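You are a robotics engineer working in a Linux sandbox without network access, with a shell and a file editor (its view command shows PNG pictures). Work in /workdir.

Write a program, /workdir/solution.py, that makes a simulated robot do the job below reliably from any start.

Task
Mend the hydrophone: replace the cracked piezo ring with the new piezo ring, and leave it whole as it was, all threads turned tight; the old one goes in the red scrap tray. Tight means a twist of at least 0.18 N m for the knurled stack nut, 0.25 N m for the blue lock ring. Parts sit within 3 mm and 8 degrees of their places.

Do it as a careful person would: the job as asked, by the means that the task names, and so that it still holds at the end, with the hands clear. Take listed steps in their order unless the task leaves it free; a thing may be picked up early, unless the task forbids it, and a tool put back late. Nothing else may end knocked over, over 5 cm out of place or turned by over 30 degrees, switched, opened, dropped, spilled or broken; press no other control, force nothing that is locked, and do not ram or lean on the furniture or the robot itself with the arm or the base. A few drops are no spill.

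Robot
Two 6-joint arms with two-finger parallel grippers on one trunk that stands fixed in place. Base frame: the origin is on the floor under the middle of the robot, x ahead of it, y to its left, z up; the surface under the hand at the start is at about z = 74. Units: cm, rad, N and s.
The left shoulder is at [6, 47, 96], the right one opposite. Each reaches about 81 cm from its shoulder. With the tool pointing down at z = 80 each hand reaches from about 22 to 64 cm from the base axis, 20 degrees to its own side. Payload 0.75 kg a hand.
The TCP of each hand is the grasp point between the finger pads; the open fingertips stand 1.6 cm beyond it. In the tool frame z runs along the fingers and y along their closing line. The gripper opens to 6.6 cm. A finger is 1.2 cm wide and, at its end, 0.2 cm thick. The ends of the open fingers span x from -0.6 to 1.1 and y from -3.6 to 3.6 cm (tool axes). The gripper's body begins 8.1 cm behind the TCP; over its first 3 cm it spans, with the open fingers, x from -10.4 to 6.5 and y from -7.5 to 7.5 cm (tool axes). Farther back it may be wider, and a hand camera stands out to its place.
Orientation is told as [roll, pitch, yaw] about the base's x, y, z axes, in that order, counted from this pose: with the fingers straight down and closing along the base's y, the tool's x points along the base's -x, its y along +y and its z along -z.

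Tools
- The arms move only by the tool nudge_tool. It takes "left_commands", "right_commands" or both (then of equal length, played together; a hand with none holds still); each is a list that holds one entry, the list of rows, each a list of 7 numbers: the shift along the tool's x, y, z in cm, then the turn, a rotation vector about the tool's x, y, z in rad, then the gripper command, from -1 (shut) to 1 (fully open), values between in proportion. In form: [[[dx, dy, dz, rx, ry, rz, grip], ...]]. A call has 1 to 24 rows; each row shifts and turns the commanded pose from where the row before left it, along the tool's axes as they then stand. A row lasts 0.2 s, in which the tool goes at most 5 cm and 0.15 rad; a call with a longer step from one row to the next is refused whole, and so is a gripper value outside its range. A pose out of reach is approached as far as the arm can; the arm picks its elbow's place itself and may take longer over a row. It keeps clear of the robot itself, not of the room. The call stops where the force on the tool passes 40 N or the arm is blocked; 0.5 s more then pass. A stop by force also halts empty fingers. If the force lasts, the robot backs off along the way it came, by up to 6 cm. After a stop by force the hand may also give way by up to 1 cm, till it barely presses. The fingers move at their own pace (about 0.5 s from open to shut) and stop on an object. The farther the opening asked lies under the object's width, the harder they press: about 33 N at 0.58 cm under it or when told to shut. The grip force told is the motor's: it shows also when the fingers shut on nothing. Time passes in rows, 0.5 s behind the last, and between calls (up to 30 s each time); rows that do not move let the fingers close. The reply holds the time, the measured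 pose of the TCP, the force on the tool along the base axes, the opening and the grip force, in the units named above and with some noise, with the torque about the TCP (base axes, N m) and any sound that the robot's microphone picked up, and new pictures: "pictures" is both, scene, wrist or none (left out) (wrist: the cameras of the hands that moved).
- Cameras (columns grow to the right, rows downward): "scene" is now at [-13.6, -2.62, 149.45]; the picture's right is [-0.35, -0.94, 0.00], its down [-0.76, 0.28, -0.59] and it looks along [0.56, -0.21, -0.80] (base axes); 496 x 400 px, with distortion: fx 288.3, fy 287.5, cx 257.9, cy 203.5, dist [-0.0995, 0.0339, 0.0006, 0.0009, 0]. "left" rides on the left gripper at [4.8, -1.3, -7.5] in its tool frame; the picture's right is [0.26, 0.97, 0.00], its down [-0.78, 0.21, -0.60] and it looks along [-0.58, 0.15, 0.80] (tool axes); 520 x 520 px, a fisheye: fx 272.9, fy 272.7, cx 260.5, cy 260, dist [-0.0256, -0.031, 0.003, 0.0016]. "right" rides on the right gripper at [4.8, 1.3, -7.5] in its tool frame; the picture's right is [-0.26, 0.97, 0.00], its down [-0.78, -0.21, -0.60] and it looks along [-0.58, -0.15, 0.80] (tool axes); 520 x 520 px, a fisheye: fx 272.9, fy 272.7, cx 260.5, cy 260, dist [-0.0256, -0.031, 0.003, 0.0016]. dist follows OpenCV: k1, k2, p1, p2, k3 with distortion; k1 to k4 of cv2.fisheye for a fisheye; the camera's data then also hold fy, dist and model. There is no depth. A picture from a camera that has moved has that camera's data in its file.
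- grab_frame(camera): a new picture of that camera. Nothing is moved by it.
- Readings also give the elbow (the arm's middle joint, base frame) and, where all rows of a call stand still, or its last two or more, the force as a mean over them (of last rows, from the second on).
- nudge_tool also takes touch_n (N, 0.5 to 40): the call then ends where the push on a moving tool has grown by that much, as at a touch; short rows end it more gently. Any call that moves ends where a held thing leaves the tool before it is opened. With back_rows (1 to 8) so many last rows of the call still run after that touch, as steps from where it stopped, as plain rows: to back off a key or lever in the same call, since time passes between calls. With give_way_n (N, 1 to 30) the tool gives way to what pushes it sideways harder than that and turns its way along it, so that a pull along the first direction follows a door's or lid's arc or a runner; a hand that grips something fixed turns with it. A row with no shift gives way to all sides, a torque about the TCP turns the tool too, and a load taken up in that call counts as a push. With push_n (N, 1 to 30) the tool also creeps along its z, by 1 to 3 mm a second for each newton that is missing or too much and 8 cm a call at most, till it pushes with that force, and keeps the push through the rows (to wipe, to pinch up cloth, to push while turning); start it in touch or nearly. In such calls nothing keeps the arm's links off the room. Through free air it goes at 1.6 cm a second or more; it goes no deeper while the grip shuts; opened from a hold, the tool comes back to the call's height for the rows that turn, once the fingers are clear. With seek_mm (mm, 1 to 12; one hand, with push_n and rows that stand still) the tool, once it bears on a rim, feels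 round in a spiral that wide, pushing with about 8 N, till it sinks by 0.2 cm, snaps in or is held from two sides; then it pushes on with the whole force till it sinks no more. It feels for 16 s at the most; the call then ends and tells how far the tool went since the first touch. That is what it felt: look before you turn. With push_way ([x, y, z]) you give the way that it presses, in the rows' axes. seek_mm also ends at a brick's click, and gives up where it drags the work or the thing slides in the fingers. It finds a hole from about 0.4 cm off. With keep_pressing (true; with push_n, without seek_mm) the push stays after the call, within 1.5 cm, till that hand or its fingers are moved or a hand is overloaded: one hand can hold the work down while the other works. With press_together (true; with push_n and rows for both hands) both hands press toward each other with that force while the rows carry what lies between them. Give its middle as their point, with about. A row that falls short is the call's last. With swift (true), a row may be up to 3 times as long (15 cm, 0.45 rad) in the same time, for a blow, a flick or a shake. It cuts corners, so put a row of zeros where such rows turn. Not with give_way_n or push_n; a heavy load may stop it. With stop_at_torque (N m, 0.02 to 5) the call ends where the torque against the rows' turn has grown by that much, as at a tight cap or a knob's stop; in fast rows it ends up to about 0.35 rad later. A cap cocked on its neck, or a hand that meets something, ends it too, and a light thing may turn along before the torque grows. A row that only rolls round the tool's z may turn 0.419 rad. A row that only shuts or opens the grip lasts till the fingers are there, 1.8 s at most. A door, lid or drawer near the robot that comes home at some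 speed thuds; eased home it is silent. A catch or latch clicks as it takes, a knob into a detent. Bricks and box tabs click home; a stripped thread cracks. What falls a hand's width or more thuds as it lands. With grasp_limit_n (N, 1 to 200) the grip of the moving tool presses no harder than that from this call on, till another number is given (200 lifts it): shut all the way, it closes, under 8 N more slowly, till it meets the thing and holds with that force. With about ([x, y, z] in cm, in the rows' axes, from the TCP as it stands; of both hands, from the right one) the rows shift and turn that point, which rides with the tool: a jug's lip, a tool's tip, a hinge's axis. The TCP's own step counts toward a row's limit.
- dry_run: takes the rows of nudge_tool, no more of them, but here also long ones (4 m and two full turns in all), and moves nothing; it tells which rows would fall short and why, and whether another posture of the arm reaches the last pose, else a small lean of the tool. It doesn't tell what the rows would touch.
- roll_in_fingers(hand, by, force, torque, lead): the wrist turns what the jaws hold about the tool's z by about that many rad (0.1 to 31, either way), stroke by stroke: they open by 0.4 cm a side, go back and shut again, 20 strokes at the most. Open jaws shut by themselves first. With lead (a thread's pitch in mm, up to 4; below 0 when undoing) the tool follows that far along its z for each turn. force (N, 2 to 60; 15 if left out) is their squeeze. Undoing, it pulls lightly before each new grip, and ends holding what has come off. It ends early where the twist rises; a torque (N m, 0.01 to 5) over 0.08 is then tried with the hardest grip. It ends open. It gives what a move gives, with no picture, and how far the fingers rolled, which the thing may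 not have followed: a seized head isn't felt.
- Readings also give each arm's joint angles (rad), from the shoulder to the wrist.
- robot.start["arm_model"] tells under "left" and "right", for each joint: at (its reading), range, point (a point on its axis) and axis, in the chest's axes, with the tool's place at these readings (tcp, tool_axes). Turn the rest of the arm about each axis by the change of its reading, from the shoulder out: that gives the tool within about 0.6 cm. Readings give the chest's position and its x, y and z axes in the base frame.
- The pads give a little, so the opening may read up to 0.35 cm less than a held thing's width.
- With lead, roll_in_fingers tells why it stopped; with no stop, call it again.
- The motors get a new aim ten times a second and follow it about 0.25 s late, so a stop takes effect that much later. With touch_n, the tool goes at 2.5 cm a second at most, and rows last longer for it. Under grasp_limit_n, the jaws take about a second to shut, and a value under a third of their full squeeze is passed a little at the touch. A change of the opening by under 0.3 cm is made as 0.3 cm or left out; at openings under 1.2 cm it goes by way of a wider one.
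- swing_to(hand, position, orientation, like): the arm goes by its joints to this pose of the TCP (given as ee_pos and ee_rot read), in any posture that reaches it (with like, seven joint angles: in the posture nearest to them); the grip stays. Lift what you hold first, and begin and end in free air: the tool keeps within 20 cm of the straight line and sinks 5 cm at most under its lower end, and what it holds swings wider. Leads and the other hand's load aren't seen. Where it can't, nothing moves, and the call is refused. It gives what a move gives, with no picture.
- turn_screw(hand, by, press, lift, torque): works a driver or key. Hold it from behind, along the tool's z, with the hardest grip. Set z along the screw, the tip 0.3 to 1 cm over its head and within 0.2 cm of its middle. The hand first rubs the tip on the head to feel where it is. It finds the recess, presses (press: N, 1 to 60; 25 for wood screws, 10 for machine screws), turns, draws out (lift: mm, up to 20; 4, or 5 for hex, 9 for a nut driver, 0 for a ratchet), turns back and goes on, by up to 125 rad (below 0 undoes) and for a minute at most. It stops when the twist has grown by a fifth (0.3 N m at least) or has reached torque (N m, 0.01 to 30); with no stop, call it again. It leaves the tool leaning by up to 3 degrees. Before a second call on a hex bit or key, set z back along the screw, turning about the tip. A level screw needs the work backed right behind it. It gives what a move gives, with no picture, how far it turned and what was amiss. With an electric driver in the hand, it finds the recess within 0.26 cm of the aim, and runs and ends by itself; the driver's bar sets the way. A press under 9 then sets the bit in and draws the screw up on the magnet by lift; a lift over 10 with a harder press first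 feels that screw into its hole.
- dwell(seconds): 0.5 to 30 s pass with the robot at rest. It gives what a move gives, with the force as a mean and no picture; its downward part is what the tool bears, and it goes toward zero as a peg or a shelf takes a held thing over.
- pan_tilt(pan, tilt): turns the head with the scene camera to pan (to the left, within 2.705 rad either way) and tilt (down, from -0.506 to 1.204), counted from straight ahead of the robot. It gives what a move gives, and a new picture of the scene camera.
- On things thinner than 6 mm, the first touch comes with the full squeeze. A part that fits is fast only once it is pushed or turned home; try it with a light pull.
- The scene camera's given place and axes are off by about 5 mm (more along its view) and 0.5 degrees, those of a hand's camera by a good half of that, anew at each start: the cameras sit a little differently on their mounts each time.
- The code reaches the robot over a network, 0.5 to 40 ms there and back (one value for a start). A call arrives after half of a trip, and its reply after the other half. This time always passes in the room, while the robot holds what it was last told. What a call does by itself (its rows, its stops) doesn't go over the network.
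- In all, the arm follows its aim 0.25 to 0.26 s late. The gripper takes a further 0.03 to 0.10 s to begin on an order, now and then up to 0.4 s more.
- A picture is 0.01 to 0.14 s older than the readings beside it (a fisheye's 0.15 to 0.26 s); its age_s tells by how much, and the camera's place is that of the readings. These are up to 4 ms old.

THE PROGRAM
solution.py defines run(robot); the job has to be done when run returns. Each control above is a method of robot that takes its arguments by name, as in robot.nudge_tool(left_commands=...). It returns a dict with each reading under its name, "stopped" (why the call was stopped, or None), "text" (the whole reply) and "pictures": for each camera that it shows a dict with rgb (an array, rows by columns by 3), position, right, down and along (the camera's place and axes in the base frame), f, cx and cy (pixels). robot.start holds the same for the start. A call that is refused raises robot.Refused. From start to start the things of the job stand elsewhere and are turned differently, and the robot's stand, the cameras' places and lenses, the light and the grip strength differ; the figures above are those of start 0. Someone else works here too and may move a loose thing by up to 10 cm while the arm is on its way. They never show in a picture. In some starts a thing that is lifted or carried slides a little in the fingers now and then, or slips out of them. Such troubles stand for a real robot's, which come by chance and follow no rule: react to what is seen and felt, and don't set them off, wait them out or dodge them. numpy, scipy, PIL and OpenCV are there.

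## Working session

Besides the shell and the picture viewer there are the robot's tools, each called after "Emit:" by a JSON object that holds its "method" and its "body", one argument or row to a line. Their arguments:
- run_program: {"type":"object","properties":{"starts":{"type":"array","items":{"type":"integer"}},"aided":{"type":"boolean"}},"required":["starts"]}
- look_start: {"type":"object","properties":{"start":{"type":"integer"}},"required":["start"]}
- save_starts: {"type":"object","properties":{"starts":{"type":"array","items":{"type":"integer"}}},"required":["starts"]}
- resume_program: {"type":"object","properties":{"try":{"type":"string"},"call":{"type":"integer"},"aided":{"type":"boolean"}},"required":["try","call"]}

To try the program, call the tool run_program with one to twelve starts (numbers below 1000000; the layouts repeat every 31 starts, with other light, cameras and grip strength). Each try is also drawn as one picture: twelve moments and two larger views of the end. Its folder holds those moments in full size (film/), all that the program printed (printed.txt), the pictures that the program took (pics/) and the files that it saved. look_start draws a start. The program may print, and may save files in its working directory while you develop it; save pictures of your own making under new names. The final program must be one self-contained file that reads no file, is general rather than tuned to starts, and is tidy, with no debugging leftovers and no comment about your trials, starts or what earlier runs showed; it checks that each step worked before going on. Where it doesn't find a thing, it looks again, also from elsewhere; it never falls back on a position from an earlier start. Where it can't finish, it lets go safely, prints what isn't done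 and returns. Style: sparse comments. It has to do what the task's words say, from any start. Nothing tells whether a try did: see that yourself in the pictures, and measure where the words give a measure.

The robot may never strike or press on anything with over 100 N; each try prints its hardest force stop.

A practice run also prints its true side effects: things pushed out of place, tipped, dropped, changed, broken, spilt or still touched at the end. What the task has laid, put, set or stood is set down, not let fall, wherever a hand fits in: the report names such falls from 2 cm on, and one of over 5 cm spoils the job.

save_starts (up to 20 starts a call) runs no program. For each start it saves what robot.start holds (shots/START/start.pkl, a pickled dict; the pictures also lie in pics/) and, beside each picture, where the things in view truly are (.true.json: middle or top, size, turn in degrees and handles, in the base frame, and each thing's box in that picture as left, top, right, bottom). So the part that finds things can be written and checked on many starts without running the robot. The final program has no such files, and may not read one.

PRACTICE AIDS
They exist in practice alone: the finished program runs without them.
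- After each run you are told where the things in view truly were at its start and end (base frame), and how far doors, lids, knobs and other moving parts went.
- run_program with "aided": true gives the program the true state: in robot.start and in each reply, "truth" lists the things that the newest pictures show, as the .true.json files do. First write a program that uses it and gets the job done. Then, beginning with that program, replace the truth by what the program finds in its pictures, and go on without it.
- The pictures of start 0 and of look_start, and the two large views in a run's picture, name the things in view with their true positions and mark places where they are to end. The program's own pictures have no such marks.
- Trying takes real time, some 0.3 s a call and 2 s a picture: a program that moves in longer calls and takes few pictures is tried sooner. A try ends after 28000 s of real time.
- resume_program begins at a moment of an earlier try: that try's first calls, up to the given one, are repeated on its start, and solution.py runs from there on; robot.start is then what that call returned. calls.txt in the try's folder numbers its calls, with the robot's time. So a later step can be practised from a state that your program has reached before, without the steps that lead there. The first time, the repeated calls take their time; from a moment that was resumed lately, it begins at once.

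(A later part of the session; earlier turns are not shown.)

```bash
cd /workdir; cat src/e_find.py src/f_calib.py src/g_room.py src/h_plan.py src/i_part.py
```

```text
WHOLE = Shape([(2.6, 0, 0, 4.2), (2.83, 0, 4.2, 5.6), (2.1, 0, 5.6, 10.7), (1.75, 0, 10.7, 11.5), (2.117, 1.9, 10.7, 12.6)],
              [(2.117, 12.6), (1.898, 12.6), (1.75, 11.5), (2.83, 5.6), (2.83, 4.2)],
              [(2.117, 10.7, 12.6), (2.83, 4.2, 5.6)], 12.6)
GLAND_LEVEL = 2.1
TRAY_HALF, TRAY_HEIGHT = (5.5, 4.25), 2.4
CELL = 0.25
BENCH = np.stack(np.mgrid[20:78:CELL, -56:46:CELL], -1)
Mat = namedtuple('Mat', 'front right left')
Tray = namedtuple('Tray', 'middle angle')


def from_above(view, z):
    """Log colours of the bench as the view shows it at a level, and the cells that it does see."""
    X = np.dstack([BENCH, np.full(BENCH.shape[:2], z)])
    return np.log(view.sample(view.image, view.project(X)) + 10), view.sees(X)


def mat_mask(colour, seen):
    r, g, b = np.moveaxis(colour, -1, 0)
    middle = seen & (b - r > 0.15) & (np.abs(BENCH - (42, -8)) < (12, 18)).all(-1)
    return (b - r > 0.3 * np.median(np.r_[(b - r)[middle], 0.5])) & (b - g > -0.02)


def find_mat(view):
    mask = mat_mask(*from_above(view, TABLE))
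    x, y = BENCH[:, 0, 0], BENCH[0, :, 1]
    across = cv2.medianBlur((mask[(x > 31) & (x < 54)].mean(0) > 0.2).astype(np.uint8)[None], 13)[0]
    right, left = y[(across == 0) & (y < -8)].max(initial=y[0]), y[(across == 0) & (y > -8)].min(initial=y[-1])
    along = mask[:, (y > right) & (y < left)].mean(1)
    return Mat(x[(along < 0.4) & (x < 36)].max(initial=x[0]), right, left) if left - right > 30 else None


def over_mat(mat, xy, margin):
    return (xy[..., 0] > mat.front + margin) & (xy[..., 1] > mat.right + margin) & (xy[..., 1] < mat.left - margin)


def largest_patch(mask, bridge):
    """Cells of the largest patch, with gaps of up to bridge closed."""
    joined = cv2.dilate(mask.astype(np.uint8), np.ones((int(bridge / CELL) | 1,) * 2, np.uint8))
    labels = cv2.connectedComponents(joined)[1] * mask
    return BENCH[labels == 1 + np.bincount(labels.ravel(), minlength=2)[1:].argmax()]


def find_cage(view, mat):
    """The hydrophone's foot, roughly, from the yellow of its cage."""
    colour, seen = from_above(view, TABLE + 10)
    r, g, b = np.moveaxis(colour, -1, 0)
    yellow = (g - b > 0.15) & (r - g > -0.12) & (r + b - 2 * g < -0.1) & (b < cv2.blur(b, (49, 49)) - 0.3)
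    cells = largest_patch(seen & over_mat(mat, BENCH, -3) & (BENCH[..., 0] < 64) & yellow, 1.3)
    return at(cells.mean(0), TABLE) if len(cells) * CELL ** 2 > 4 else None


def find_tray(view, mat):
    colour, seen = from_above(view, TABLE + TRAY_HEIGHT / 2)
    r, g, b = np.moveaxis(colour, -1, 0)
    cells = largest_patch(seen & over_mat(mat, BENCH, -3.5) & (r - g > 0.15) & (r + b - 2 * g > 0.2), 0.8)
    if len(cells) < 100:
        return None
    corners = cv2.boxPoints(cv2.minAreaRect(cells.astype(np.float32)))
    short, long = sorted(np.diff(corners[:3], axis=0), key=norm)
    return Tray(at(corners.mean(0), TABLE), bearing(long)) if 7.5 < norm(short) and 10 < norm(long) < 15 else None


def find_strays(view, mat, known, white):
    """Small things on the mat that the known blocks do not account for, the plainest first."""
    colour, seen = from_above(view, TABLE + 0.8)
    on_mat, inner = mat_mask(colour, seen), cv2.blur(colour, (5, 5))
    steps = np.round(2.4 / CELL * np.array([heading(a)[:2] for a in np.arange(12) * np.pi / 6])).astype(int)
    around = np.array([np.roll(colour, s, (0, 1)) for s in steps])
    merit = np.sort(inner.min(-1) - around.min(-1) if white else norm(around - inner, axis=-1), 0)[1]
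    merit = cv2.GaussianBlur(np.maximum(merit, 0), (0, 0), 1.5)
    merit *= seen & over_mat(mat, BENCH, -3) & (BENCH[..., 0] < 72) & (np.sum([np.roll(on_mat, s, (0, 1)) for s in steps], 0) > 1)
    peaks = (merit > (0.06 if white else 0.15)) & (merit == cv2.dilate(merit, np.ones((13, 13), np.uint8)))
    places = [at(xy, TABLE) for xy in BENCH[peaks][np.argsort(-merit[peaks])]]
    return [p for p in places if clearance(np.linspace(p + 0.8 * UP, view.p, 120), 0, known) > 0.5]


def find_gland(views, foot):
    """The way that the black cable gland points, or None."""
    angles = np.arange(180) * np.pi / 90
    X = foot + GLAND_LEVEL * UP + np.array([[r * heading(a) for r in (3.3, 3.6, 3.9)] for a in angles])
    merit, count = np.zeros(180), np.zeros(180)
    for view in views:
        seen = (view.sees(X) & unhidden(WHOLE, (X - foot).reshape(-1, 3), view.p - foot).reshape(180, 3)).all(1)
        light = np.log(view.sample(view.image, view.project(X))[..., 2] + 10).mean(1)
        seen = seen & np.roll(seen, 8) & np.roll(seen, -8)
        merit += seen * (np.minimum(np.roll(light, 8), np.roll(light, -8)) - light)
        count += seen
    merit = np.convolve(np.tile(merit / np.maximum(count, 1), 3), np.hanning(11) / 5, 'same')[180:360]
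    return angles[merit.argmax()] if merit.max() > 0.25 else None


MOUNT_SPREAD = np.array([0.35, 0.35, 0.35, 0.006, 0.006, 0.006])
OFFSET_SPREAD = rad([1, 1, 1, 3, 2, 4])


def fit_mount(arm, views):
    """Find where the camera really sits from the outline of the fingers, which is the same in all views."""
    view = copy(views[0])
    view.image = np.mean([v.image for v in views], 0)
    points, tangents = [], []
    for side in (-1, 1):
        for (a, b), n in zip(FINGER_LINES, (10, 4, 10)):
            points.append((np.linspace(a, b, n) + [0, view.width / 2, 0]) * [1, side, 1])
            tangents.append(np.tile(unit(b - a) * [side, 1, side], (n, 1)))
    points, tangents = np.vstack(points), np.vstack(tangents)

    def seen(m):
        view.p, view.R = arm.eye + m[:3], arm.gaze @ rotation(m[3:])
        return view.normals(points, tangents)

    normal = seen(np.zeros(6))[1]
    light = np.log(view.image.mean(2) + 15)
    shifts = np.mgrid[-16:17, -16:17, -8:9].reshape(3, -1).T * [0.08, 0.06, 0.14]
    uv = view.project(points - shifts[:, None])
    contrast = np.tanh(3 * (view.sample(light, uv + 2 * normal) - view.sample(light, uv - 2 * normal))).mean(1)
    m = np.r_[shifts[np.argmax(contrast - 0.05 * (shifts ** 2).sum(1))], 0, 0, 0]
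    uv, normal = seen(m)
    for reach in (3, 2, 2):
        offset, strength = view.edges(uv, normal, reach, np.ones(3) / 3)
        found, way = uv + offset[:, None] * normal, normal * (strength > 4)[:, None]
        fit = least_squares(lambda m: np.r_[((seen(m)[0] - found) * way).sum(1) / 0.4, m / MOUNT_SPREAD], m,
                            loss='soft_l1')
        m = fit.x
        uv, normal = seen(m)
    arm.eye, arm.gaze = view.p, view.R
    return np.mean((np.abs(fit.fun[:-6]) < 1.5) & (strength > 4))


def fit_joints(arm):
    """Joint offsets from arm.sights: groups of (motors, point in the camera's frame), each of the cage's top."""
    def tops(offset):
        for group in arm.sights:
            poses = [arm.kin.forward(motors + offset) for motors, _ in group]
            points = np.array([point for _, point in group])
            seen = np.array([p + R @ (arm.eye + arm.gaze @ point) for (p, R), point in zip(poses, points)])
            rays = unit(np.array([R @ arm.gaze @ point for (_, R), point in zip(poses, points)]))
            yield seen, rays, norm(points, axis=1)

    def misfit(x):
        out = [x[:6] / OFFSET_SPREAD]
        for (seen, rays, distance), xy in zip(tops(x[:6]), x[6:].reshape(-1, 2)):
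            e = seen - at(xy, TABLE + WHOLE.top)
            out.append(((e - 0.75 * (e * rays).sum(1, keepdims=True) * rays) / (0.003 * distance[:, None])).ravel())
        return np.concatenate(out)

    x = np.r_[arm.offset, np.ravel([np.median(seen, 0)[:2] for seen, _, _ in tops(arm.offset)])]
    for loss in ('linear', 'cauchy'):
        x = least_squares(misfit, x, loss=loss, f_scale=2, x_scale=np.r_[OFFSET_SPREAD, np.ones(len(x) - 6)]).x
    arm.offset = x[:6]
    return at(x[-2:], TABLE), norm(misfit(x)[6:].reshape(-1, 3), axis=1)[-len(arm.sights[-1]):]


# The hand as balls (x, y, z, radius) in the tool's frame; a finger's y counts from its inner face.
FINGER_BALLS = np.array([(0.4, 0.1, 1.2, 0.55), (0.3, 0.3, 0.3, 0.85), (0.2, 0.6, -1, 1.35), (0.1, 1, -2.6, 1.9),
                         (0.2, 1.5, -4.6, 2.4), (0.5, 1.6, -6.3, 2.6)])
BODY_BALLS = np.array([*[(0, y, -9.6, 2.2) for y in (-5.5, -2, 2, 5.5)], (4.4, 0, -8.6, 2.5), (-4.5, 0, -11, 2.6),
                       (-9.2, 0, -11.2, 2.7), (0, 0, -13, 4), (0, 0, -17, 4), (0, 0, -21, 4.5)])


def hand_balls(p, R, opening):
    finger = FINGER_BALLS + [0, opening / 2, 0, 0]
    balls = np.vstack([finger, finger * [1, -1, 1, 1], BODY_BALLS])
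    return np.asarray(p)[..., None, :] + (balls[:, :3] - PAD) @ np.swapaxes(R, -1, -2), balls[:, 3]


# What is in the way is a list of upright blocks: x, y, half length, half width, angle, rounding, top.
def post(xy, radius, top):
    return [xy[0], xy[1], 0, 0, 0, radius, top]


def box(x0, x1, y0, y1, top):
    return [(x0 + x1) / 2, (y0 + y1) / 2, (x1 - x0) / 2, (y1 - y0) / 2, 0, 0, top]


def tray_block(tray):
    return [*tray.middle[:2], *TRAY_HALF, tray.angle, 0, TABLE + TRAY_HEIGHT]


def tray_walls(tray):
    (a, b), top = TRAY_HALF, TABLE + TRAY_HEIGHT
    return [[*(tray.middle + d * heading(tray.angle + turn))[:2], 0.15, length, tray.angle + turn, 0, top]
            for d, length, turn in ((a, b, 0), (b, a, np.pi / 2), (a, b, np.pi), (b, a, -np.pi / 2))]


def body_blocks(foot):
    return [post(foot, 4.2, TABLE + 2.9), post(foot, 2.9, TABLE + 5.6), post(foot, 2.2, TABLE + WHOLE.top)]


def hand_blocks(p, R, opening):
    return [post(c, r, c[2] + r) for c, r in zip(*hand_balls(p, R, opening))]


def surroundings(mat, back=55.):
    """The robot's stand, the kits on either side of the mat, and the leaflet that leans back behind it."""
    return [box(-20, 19.5, -70, 70, TABLE + 10), box(20, 80, mat.right - 40, mat.right - 4.5, TABLE + 5),
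            box(20, 80, mat.left + 3, mat.left + 40, TABLE + 1.6), box(47, 80, mat.left + 5, mat.left + 40, TABLE + 11),
            *[box(max(back, 55) + 2 * i, 99, -70, 70, TABLE + 4 * i + 4) for i in range(7)]]


def clearance(centres, radii, blocks):
    """The least distance from a set of balls (the last axis but one) to the blocks."""
    x, y, length, width, angle, rounding, top = np.array(blocks, float).T
    dx, dy, above = centres[..., :1] - x, centres[..., 1:2] - y, centres[..., 2:] - top
    u = np.abs(dx * np.cos(angle) + dy * np.sin(angle)) - length
    v = np.abs(dy * np.cos(angle) - dx * np.sin(angle)) - width
    side = np.hypot(np.maximum(u, 0), np.maximum(v, 0)) - rounding
    return (np.where(above > 0, np.hypot(np.maximum(side, 0), above), side).min(-1) - radii).min(-1)


LEANS = rad([0, 8, 15, 22, 29, 35])
HOLD_LEAN = rad(44)
CRUISE = TABLE + 15
LOFT = TABLE + 20.5
HAND_OPENING = 4.4
Plan = namedtuple('Plan', 'worker holder station heading route spots margin')


def best_pose(arm, p, lean, blocks, opening=HAND_OPENING, levels=(CRUISE,)):
    """The clearance and the orientation of the roomiest way to stand at p with this lean."""
    swings = rad(np.arange(-45, 46, 7.5) if lean else np.arange(-150, 151, 10))
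    poses = np.array([tool(arm.facing(p) + swing, lean) for swing in swings])
    room = clearance(*hand_balls(p, poses, opening), blocks)
    for i in np.argsort(0.1 * np.abs(swings) - np.minimum(room, 2)):
        if room[i] > 0 and arm.reaches(p, poses[i], *levels):
            return room[i], poses[i]
    return -1., None


def best_poses(arms, points, blocks, opening=HAND_OPENING, leans=LEANS):
    """The arm, and an orientation for each point, to take a thing from one to the next with the same lean."""
    best = (0., None, None)
    for arm in arms:
        for lean in leans:
            if max(gap(p, arm.kin.shoulder) for p in points) < 60 + 21 * np.sin(lean):
                rooms, poses = zip(*[best_pose(arm, p, lean, blocks, opening) for p in points])
                if min(rooms) > 1.2:
                    return arm, poses
                best = max(best, (min(rooms), arm, poses), key=lambda choice: choice[0])
    return best[1:]


def hold_pose(foot, way, back=0.):
    """Where the holder pinches the cable gland, which points at it."""
    R = flipped(way, HOLD_LEAN)
    return foot - 3.3 * heading(way) + 1.25 * UP - back * R[:, 2], R


def drag_route(start, goal, blocks):
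    """The shortest way for the hydrophone, straight or with one bend, that keeps its gland off the blocks."""
    def room(points):
        return clearance(points, 4.2, blocks)

    bends = np.array([(start + goal) / 2 + d * heading(bearing(goal - start) + np.pi / 2) for d in range(-12, 13, 2)])
    need = np.minimum(1., room(start[None]) - 0.1)
    for bend in sorted(bends, key=lambda p: gap(p, start)):
        if room(np.r_[np.linspace(start, bend, 12), np.linspace(bend, goal, 12)]) > need:
            return [start, bend, goal]
    return None


def parking(worker, station, way, mat, blocks, margin):
    """Places for two tall and six small parts that the upright hand can get at, or None."""
    places = np.array([at((x, y), TABLE) for x in np.arange(26, 53, 1.25) for y in np.arange(-46, 30, 1.25)])
    distance = norm((places - worker.kin.shoulder)[:, :2], axis=1)
    places = places[over_mat(mat, places, 2 + margin) & (distance > 33) & (distance < 56)
                    & (unit(places - station + 1e-6) @ heading(way) > -0.6) & (norm(places - station, axis=1) < 26)]
    places = places[clearance(places[:, None], 3, blocks) > margin]
    poses = np.array([tool(worker.facing(station) + swing) for swing in rad(np.arange(-135, 136, 22.5))])
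    balls = hand_balls(places[:, None] + 0.3 * UP, poses, HAND_OPENING)
    room = clearance(*balls, blocks)
    for way_out in np.arange(8) * np.pi / 4:
        free, spots = room, []
        for radius, height, apart in [(2.9, 7.8, 7.), (1.9, 7., 6.)] + [(1.4, 1.4, 4.5 + margin / 2)] * 6:
            usable = np.flatnonzero(free.max(1) > margin)
            if not len(usable):
                break
            spots.append(places[usable[np.argmax(places[usable] @ heading(way_out + 0.2))]])
            free = np.minimum(free, clearance(*balls, [post(spots[-1], radius, TABLE + height)]))
            free = np.where(norm(places - spots[-1], axis=1, keepdims=True) < apart, -1, free)
        else:
            return spots
    return None


def make_plan(arms, mat, foot, tray, ring):
    """Choose the arms' roles, where the hydrophone is worked on, and where its parts are laid out."""
    fixed = surroundings(mat) + [tray_block(tray)]
    loose = [tray_block(tray), post(ring, 1.4, TABLE + 1.4), box(0, mat.front, -70, 70, TABLE + 1)]
    stations = np.array([at((x, y), TABLE) for x in np.arange(32, 50.1, 1.5) for y in np.arange(-34, 24, 1.5)])
    stations = stations[over_mat(mat, stations, 6)]
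    choices = [(gap(station, foot) + max(0, gap(foot, worker.kin.shoulder) - 57), worker, holder, station)
               for worker, holder in (arms, arms[::-1]) for station in stations
               if gap(foot, worker.kin.shoulder) < 67 and 40 < gap(station, worker.kin.shoulder) < 54.5
               and 50 < gap(station, holder.kin.shoulder) < 69]
    for margin in (2., 1.5, 1., 0.6):
        for _, worker, holder, station in sorted(choices, key=lambda choice: choice[0]):
            if clearance(station[None], 4.2, loose) < margin:
                continue
            for way in holder.facing(station) + rad([36, -36]):
                hand = [hold_pose(station, way + turn, back) for turn in (-0.1, 0.1) for back in (0, 4)]
                if min(clearance(*hand_balls(p, R, 3.3), fixed) for p, R in hand) < margin / 2:
                    continue
                if not all(holder.reaches(p, R) for p, R in hand):
                    continue
                blocks = fixed + body_blocks(station) + [loose[1]] + hand_blocks(*hold_pose(station, way), 1.2)
                spots = parking(worker, station, way, mat, blocks, margin)
                route = spots and drag_route(foot, station, loose)
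                if route and best_poses(arms, [ring + 0.4 * UP], surroundings(mat, ring[0] + 3) + [loose[0]]
                                        + body_blocks(station))[0]:
                    return Plan(worker, holder, station, way, route, spots, margin)
    raise Trouble('there is no room to work on the hydrophone')


STUD_TOP = 10.9
CAP_TOP = 11.8
# The level at which it is gripped when tight, pitch, turns, the widths that the jaws read on it, twist to give it.
Thread = namedtuple('Thread', 'level pitch turns widths twist')
NUT_THREAD = Thread(10.45, 0.1, 6.75, (2.2, 2.58), 0.28)
RING_THREAD = Thread(4.6, 0.2, 3., (5.3, 5.9), 0.38)
CAP = Shape([(1.8, 0, 0, 6.7)], [(1.8, 0), (1.76, 6.7), (1.52, 6.95)], [(1.8, 0, 6.6)], 7.)
CAGE = Shape([(2.117, 1.9, 5.9, 7.8)], [(2.117, 7.8), (1.898, 7.8)], [(2.117, 5.9, 7.8)], 7.8)


def disc(radius, height):
    rims = [(radius, height), (radius, 0), (0.31, height)]
    return Shape([(radius, 0.31, 0, height)], rims, [(radius, 0, height)], height)


def flange(stack):
    """The top of the body, which the discs of this stack hide in part."""
    level = stack[-1].seat + stack[-1].height if stack else 5.5
    return Shape([(2.44, 0, 0, 4.8), (1.45, 0, 4.8, level)], [(2.44, 4.8)], [], 4.8)


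class Part:
    """Its seat is its height on the hydrophone; the fingertips take it at depth under its top and read width."""

    def __init__(self, name, shape, seat, depth, width, force=200, thread=None):
        self.name, self.shape, self.seat, self.width = name, shape, seat, width
        self.force, self.thread, self.height, self.opening = force, thread, shape.top, width + 1.7
        self.grip = (shape.top - depth) * UP
        self.radius, self.skirt = (2.9, 0.6) if shape is CAGE else (shape.solids[0][0], 0.)
        self.foot = self.spot = self.hang = None
        self.undone = 0.

    def block(self):
        return post(self.foot, self.radius, TABLE + self.height)


def piezo(name, seat):
    return Part(name, disc(1.418, 1.4), seat, 0.95, 2.7, 20)


def hydrophone():
    """What sits on the body, from the bottom up. The blue lock ring comes off with the cage."""
    return [piezo('lower piezo ring', 5.5), Part('brass electrode', disc(1.385, 0.8), 6.9, 0.5, 2.7, 20),
            piezo('upper piezo ring', 7.7), Part('green insulator', disc(1.4, 1.), 9.1, 0.65, 2.7, 20),
            Part('stack nut', disc(1.27, 0.9), 10.1, 0.55, 2.45, thread=NUT_THREAD),
            Part('black cap', CAP, 4.8, 2., 3.55), Part('yellow cage', CAGE, 4.8, 1.3, 4.15, thread=RING_THREAD)]
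```

```bash
cd /workdir; cat src/j_job.py src/k_job.py
```

```text
HEAD_LOOKS = [(0., 0.93), (-0.3, 0.85), (0.2, 1.05)]
# Looks at the cage for calibration: height over it, turn of the hand, distance in front of it.
FIRST_LOOKS = [(7, 0, 0), (7, 1.2, 0), (11, 0.5, 4), (8, -0.5, 3), (6, -1.2, 0)]
ROUND_LOOKS = [(4.5, -2.7, 0), (4.5, -1.35, 0), (10, -0.4, 3), (4.5, 0, 0), (4.5, 1.35, 0), (4.5, 2.7, 0)]
# The same for the holder: height, turn, distance, lean.
SIDE_LOOKS = [(8, 0, 9, 0.55), (4, 0.3, 7, 0.7), (4, -0.3, 7, 0.6), (6, 0.1, 12, 0.9), (3, 0, 6, 0.77)]


class Bench:
    """Where things are, and how the arms get about between them."""

    def __init__(self, robot):
        self.link = Link(robot)
        self.arms = [Arm(self.link, side) for side in ('left', 'right')]
        self.stack, self.new = hydrophone(), piezo('new piezo ring', None)
        self.lying = []
        self.mat = self.tray = self.foot = self.worker = self.holder = self.way = None
        self.holding = False

    def blocks(self, back=0., but=None):
        blocks = surroundings(self.mat, back) + body_blocks(self.foot) + tray_walls(self.tray)
        if self.holding:
            blocks += hand_blocks(*hold_pose(self.foot, self.way), 1.2)
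        return blocks + [part.block() for part in self.lying if part is not but and part.foot is not None]

    def rise(self, arm):
        if arm.p[2] < CRUISE - 0.7:
            arm.shift(at(arm.p, CRUISE))

    def go_home(self, arm):
        arm.go(at((30, 40 * np.sign(arm.kin.shoulder[1])), TABLE + 28), tool(0), CRUISE)

    def go(self, arm, p, R, level=CRUISE):
        """The other arm makes way, unless it holds the hydrophone."""
        for other in self.arms:
            if other is not arm and not (self.holding and other is self.holder):
                self.go_home(other)
        arm.go(p, R, level)

    def nearest_arm(self, point):
        free = [arm for arm in self.arms if not (self.holding and arm is self.holder)]
        return min(free, key=lambda arm: gap(arm.kin.shoulder, point) + 25 * (not arm.sights))

    def look_at(self, point, height=17.):
        """A view of a place on the bench, from as nearly above it as an arm gets."""
        arm = self.nearest_arm(point)
        for lean in rad(np.arange(0, 61, 10)):
            R = tool(arm.facing(point), lean)
            p = at(point, TABLE) - height / np.cos(lean) * R[:, 2]
            while self.holding and clearance(*hand_balls(p, R, OPENING), self.blocks()) < 3 and p[2] < TABLE + 35:
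                p = p + UP
            if arm.reaches(p, R):
                arm.opening = OPENING
                self.go(arm, p, R, max(LOFT, p[2]) if self.holding else CRUISE)
                return arm.look()
        return None

    def searching(self, *hints):
        """Views of these places, then of the whole mat."""
        places = [(x, y) for x in (38, 56) for y in np.linspace(self.mat.right + 9, self.mat.left - 9, 3)]
        for place in [*hints, *sorted(places, key=lambda place: gap(place, hints[0]))]:
            view = self.look_at(at(place, TABLE))
            if view:
                yield view

    def survey(self):
        """The mat, the hydrophone and the tray, roughly, from the head; gives that view."""
        for arm in self.arms:
            self.go_home(arm)
        for pan, tilt in HEAD_LOOKS:
            view = View(self.link.call('pan_tilt', pan=pan, tilt=tilt)['pictures']['scene'])
            mat = find_mat(view)
            foot, tray = (find_cage(view, mat), find_tray(view, mat)) if mat else (None, None)
            if foot is not None and tray:
                self.mat, self.foot, self.tray = mat, foot, tray
                return view
        raise Trouble('the hydrophone and the scrap tray are not both in sight')

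    def see_tray(self):
        for view in self.searching(self.tray.middle, self.tray.middle):
            tray = find_tray(view, self.mat)
            if tray and gap(tray.middle, self.tray.middle) < 3.5:
                self.tray = tray
                return
            self.tray = tray or self.tray
        raise Trouble('the scrap tray is not in sight')

    def seek(self, part, *hints):
        """Find a part that lies somewhere on the mat."""
        known = body_blocks(self.foot) + [tray_block(self.tray)]
        known += [other.block() for other in self.lying if other is not part and other.foot is not None]
        if self.holding:
            known += hand_blocks(*hold_pose(self.foot, self.way), 1.2)
        for view in self.searching(*hints):
            places = find_strays(view, self.mat, known, part is self.new)
            fits = [locate(view, part.shape, place, 1.5, 0.8) for place in places[:5] if gap(place, view.p) < 45]
            fits = [fit for fit in fits if fit and fit.score > 0.45]
            if fits:
                part.foot = at(max(fits, key=lambda fit: fit.score).foot, TABLE)
                return
        raise Trouble(f'the {part.name} is not in sight')

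    def calibrate(self, arm, poses):
        """Look at the cage from these poses and fit the arm to what it saw; gives the hydrophone's foot, or None."""
        views, foot, before, arm.opening = [], None, arm.offset, OPENING
        for p, R in poses:
            self.go(arm, p, R)
            views.append(arm.look())
        if not arm.sights:
            fit_mount(arm, views)
        arm.sights.append([])
        for wide in (True, False, False):
            arm.sights[-1] = []
            for view in map(arm.posed, views):
                guess = find_cage(view, self.mat) if wide else foot
                fit = guess is not None and locate(view, WHOLE, guess, *((3, 1.6, 0.14) if wide else (0.8, 0.6, 0.04)))
                if fit:
                    arm.sights[-1].append((view.motors, (fit.foot + WHOLE.top * fit.axis - view.p) @ view.R))
            if len(arm.sights[-1]) < 3:
                break
            foot, misses = fit_joints(arm)
            if not wide and (misses < 2).sum() >= max(4, len(views) - 1):
                return foot, [arm.posed(view) for view in views]
        arm.sights.pop()
        arm.offset = before
        return None, views

    def calibrate_from_above(self, arm, looks):
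        for _ in range(3):
            poses, facing = [], arm.facing(self.foot)
            for height, turn, distance in looks:
                p, R = self.foot + (WHOLE.top + height) * UP - distance * heading(facing + turn), tool(facing + turn)
                nearer = (p - back * heading(facing) for back in range(40))
                poses.append((next(p for p in nearer if arm.reaches(p, R)), R))
            foot, views = self.calibrate(arm, poses)
            if foot is not None:
                self.foot = foot
                return views
            tray = self.tray
            self.survey()
            self.tray = tray
        raise Trouble('the hydrophone could not be measured')

    def side_pose(self, height, turn, distance, lean):
        p = self.foot + (WHOLE.top + height) * UP - distance * heading(self.way + turn)
        return p, flipped(self.way + turn, lean)

    def see_hydrophone(self, arm, foot):
        """Where the hydrophone stands in a new view, and that view."""
        view = arm.look()
        fit = locate(view, WHOLE, foot, 1.6, 0.4, 0.02)
        if not fit or fit.score < 0.45:
            raise Trouble('the hydrophone is not where it was')
        return fit.foot + WHOLE.top * (fit.axis - UP), view

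    def find_all(self):
        scene = self.survey()
        hints = find_strays(scene, self.mat, body_blocks(self.foot) + [tray_block(self.tray)], True)
        self.calibrate_from_above(self.nearest_arm(self.foot), FIRST_LOOKS)
        self.see_tray()
        self.seek(self.new, *hints[:3], self.foot)
        self.lying = [self.new]


class Handling(Bench):
    """Moving the whole hydrophone and loose parts."""

    def __init__(self, robot):
        super().__init__(robot)
        self.plan = self.origin = self.parallax = self.held = None
        self.turned = 0.

    def take_body(self, R):
        """Take the whole hydrophone by its lock ring; gives the way from its foot to the fingertips."""
        arm = self.worker
        arm.opening = OPENING
        self.go(arm, self.foot + (WHOLE.top + 3.5) * UP, R)
        foot = self.see_hydrophone(arm, self.foot)[0]
        self.foot = at(foot, TABLE)
        p = foot + RING_THREAD.level * UP + 0.3 * R[:, 2] * [1, 1, 0]
        arm.settle(p + 8.5 * UP, R, 0.4)
        arm.shift(p + 1.5 * UP, R, 2.)
        arm.settle(p, R, 0.3, tries=3)
        if not arm.grip(200, *RING_THREAD.widths):
            raise Trouble('the hydrophone could not be gripped')
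        return p - self.foot

    def let_body_go(self, hold):
        self.foot = at(self.worker.p - hold, TABLE)
        self.worker.relax()
        self.worker.open()
        self.rise(self.worker)

    def drag(self, route):
        arm, blocks = self.worker, surroundings(self.mat, max(p[0] for p in route) + 5)
        points = [at(p, TABLE + RING_THREAD.level) for p in route]
        choices = [tool(arm.facing(route[1]) + swing, lean) for lean in LEANS for swing in rad([0, 20, -20, 40, -40])]
        R = next((R for R in choices if clearance(*hand_balls(points, R, OPENING), blocks).min() > 0.5
                  and all(arm.reaches(p, R, CRUISE + 1.5) for p in points)), None)
        if R is None:
            raise Trouble('the hydrophone is out of reach')
        hold = self.take_body(R)
        way = arm.line(route[1] + hold, R, 0.6)
        arm.follow(way + arm.line(route[2] + hold, R, 0.6, way[-1]))
        self.let_body_go(hold)

    def swivel(self, by):
        yaw = self.worker.facing(self.foot) - by / 2
        hold = self.take_body(tool(yaw))
        self.worker.follow(self.worker.orbit(self.foot + hold, yaw, by, 0.13))
        self.turned = wrap(self.turned + by)
        self.let_body_go(hold)

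    def choose_station(self):
        while True:
            self.plan = make_plan(self.arms, self.mat, self.foot, self.tray, self.new.foot)
            self.worker, self.holder, self.way = self.plan.worker, self.plan.holder, self.plan.heading
            if self.worker.sights:
                break
            self.calibrate_from_above(self.worker, FIRST_LOOKS)
        self.origin = self.foot if self.origin is None else self.origin
        for part, spot in zip([*self.stack[::-1], self.new], self.plan.spots):
            part.spot = spot

    def bring_to_station(self):
        """Slide the hydrophone to where both hands reach it, with its cable gland toward the holder."""
        arm = self.worker
        if gap(self.foot, self.plan.station) > 0.7:
            self.drag(self.plan.route)
        gland = find_gland(self.calibrate_from_above(arm, ROUND_LOOKS), self.foot)
        for _ in range(3):
            if gland is None or abs(wrap(self.way + np.pi - gland)) < 0.09:
                break
            self.swivel(wrap(self.way + np.pi - gland))
            self.go(arm, self.foot + (WHOLE.top + 3) * UP - 2 * heading(self.way), tool(self.way))
            foot, view = self.see_hydrophone(arm, self.foot)
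            self.foot = at(foot, TABLE)
            gland = find_gland([view], self.foot)
        if gland is None or abs(wrap(self.way + np.pi - gland)) > 0.15 or gap(self.foot, self.plan.station) > 1.8:
            raise Trouble('the hydrophone does not stand as planned')
        self.way = wrap(gland + np.pi)
        poses = [(p, R) for p, R in (self.side_pose(*look) for look in SIDE_LOOKS)
                 if self.holder.reaches(p, R) and clearance(*hand_balls(p, R, OPENING), self.blocks()) > 2]
        foot = self.calibrate(self.holder, poses)[0]
        if foot is None or gap(foot, self.foot) > 2.5:
            raise Trouble('the holding hand could not measure the hydrophone')
        self.parallax = foot - self.foot

    def put_back(self):
        """Return the hydrophone to where it stood."""
        if abs(self.turned) > 0.25:
            self.swivel(-self.turned)
        route = drag_route(self.foot, self.origin, [tray_block(self.tray)])
        if route and gap(self.foot, self.origin) > 2:
            self.drag(route)

    def hold(self):
        """Pinch the cable gland, so that the body can neither turn nor lift."""
        if self.holding:
            return
        arm, foot = self.holder, self.foot + self.parallax
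        for part in self.lying[:]:
            if clearance(*hand_balls(*hold_pose(foot, self.way), 3.3), [part.block()]) < 1:
                self.carry(part, self.free_spot(part))
        for _ in range(3):
            arm.opening = 3.3
            self.go(arm, *hold_pose(foot, self.way, 4.5))
            arm.settle(*hold_pose(foot, self.way, 2), 0.2)
            arm.settle(*hold_pose(foot, self.way), 0.25, tries=3)
            if arm.grip(200, 0.9, 1.7):
                arm.relax()
                self.holding = True
                return
            arm.open(3.3)
            arm.shift(*hold_pose(foot, self.way, 4.5))
        raise Trouble('the cable gland could not be gripped')

    def unhold(self):
        if self.holding:
            arm = self.holder
            self.go_home(self.worker)
            arm.open(3.3)
            arm.shift(arm.p - 4.5 * arm.R[:, 2], step=1.5)
            self.holding = False
            self.go_home(arm)

    def grasp(self, arm, part, R):
        """Shut the fingers on a part that has just been seen."""
        p = part.foot + part.grip + 0.4 * R[:, 2] * [1, 1, 0]
        if arm.p[2] > part.foot[2] + part.height:
            arm.settle(at(p, part.foot[2] + part.height + 0.6), R, 0.35, 2.5)
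        arm.settle(p, R, np.array([0.22, 0.22, 0.1 + 0.1 * min(part.height, 2)]), tries=4)
        if not arm.grip(part.force, part.width - 0.3, part.width + 0.3):
            arm.open(part.opening)
            return False
        part.hang, self.held = (part.foot - arm.p) @ arm.R * [1, 0, 1], (arm, part)
        return True

    def let_go(self):
        arm, part = self.held
        arm.open(part.opening)
        self.held = None

    def pick(self, arm, part, R):
        """Take a lying part; false if it is not there."""
        arm.opening = part.opening
        for side in (2.2, 1.):
            self.go(arm, part.foot + (part.height + 3.5) * UP, R)
            view = arm.look()
            fit = locate(view, part.shape, part.foot, side, 0.8)
            if not fit:
                return False
            off, part.foot = norm(fit.foot - part.foot), standing(view, part.shape, fit, TABLE, 0.3)
            if off < 1.2:
                break
        if not self.grasp(arm, part, R):
            return False
        self.lying.remove(part)
        return True

    def bring(self, foot, R):
        """Take the held part over everything else to where its foot is at this point."""
        arm, part = self.held
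        self.go(arm, foot - R @ part.hang, R, CRUISE - 0.5 - part.hang @ R[2])

    def lay(self, spot, R):
        arm, part = self.held
        p = spot - R @ part.hang
        self.bring(spot + (1.5 + part.skirt) * UP, R)
        arm.settle(p + (1.5 + part.skirt) * UP, R, 0.5)
        arm.shift(p - 0.3 * UP, R, 0.6)
        part.foot = at(arm.p + arm.R @ part.hang, spot[2])
        self.let_go()
        self.lying.append(part)

    def free_spot(self, part):
        """The part's own spot, or the nearest place that will do if something has got there."""
        blocks = self.blocks(but=part) + [tray_block(self.tray)] + hand_blocks(*hold_pose(self.foot, self.way), 1.2)
        places = part.spot + np.array([(x, y, 0) for x in range(-30, 31, 2) for y in range(-30, 31, 2)])
        places = places[over_mat(self.mat, places, 2) & (clearance(places[:, None], part.radius, blocks) > 1.3)
                        & (norm((places - self.worker.kin.shoulder)[:, :2], axis=1) < 56.5)]
        for place in sorted(places, key=lambda place: gap(place, part.spot)):
            if best_pose(self.worker, place + part.grip, 0., blocks, part.opening)[0] > 0.3:
                return place
        raise Trouble(f'there is no room for the {part.name}')

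    def passage(self, part, *points):
        """An arm and its orientations to take a part between points, or (None, None)."""
        arms = [self.worker] if self.holding else [self.worker, self.holder]
        blocks = self.blocks(max(p[0] for p in points) + 3, part)
        return best_poses(arms, [p + part.grip for p in points], blocks, part.opening)

    def relay(self, part, spot):
        """A free place from which the other arm can take the part on."""
        places = np.array([at((x, y), TABLE) for x in np.arange(26, 52, 2.) for y in np.arange(-20, 21, 2.)])
        blocks = self.blocks(but=part) + [tray_block(self.tray)]
        places = places[over_mat(self.mat, places, 4) & (clearance(places[:, None], 3, blocks) > 1.5)]
        for place in sorted(places, key=lambda p: max(gap(p, arm.kin.shoulder) for arm in self.arms)):
            if self.passage(part, part.foot, place)[0] and self.passage(part, place, spot)[0]:
                return place
        raise Trouble(f'the {part.name} cannot be handed over')

    def carry(self, part, spot):
        for _ in range(5):
            goal, (arm, poses) = spot, self.passage(part, part.foot, spot)
            if not arm and self.holding:
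                self.unhold()
                continue
            if not arm:
                goal = self.relay(part, spot)
                arm, poses = self.passage(part, part.foot, goal)
            if not self.pick(arm, part, poses[0]):
                self.seek(part, part.foot)
                continue
            self.lay(goal, poses[1])
            if goal is spot:
                return
        raise Trouble(f'the {part.name} could not be moved')

    def park(self, part):
        """Lay down the part that the upright working hand holds."""
        spot = self.free_spot(part)
        self.lay(spot, best_pose(self.worker, spot + part.grip, 0., self.blocks(), part.opening)[1])

    def fetch(self, part):
        """Take a lying part in the upright working hand."""
        for _ in range(5):
            self.hold()
            R = best_pose(self.worker, part.foot + part.grip, 0., self.blocks(but=part), part.opening)[1]
            if R is None:
                self.carry(part, self.free_spot(part))
            elif self.pick(self.worker, part, R):
                return
            else:
                self.seek(part, part.foot)
        raise Trouble(f'the {part.name} could not be picked up')
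```

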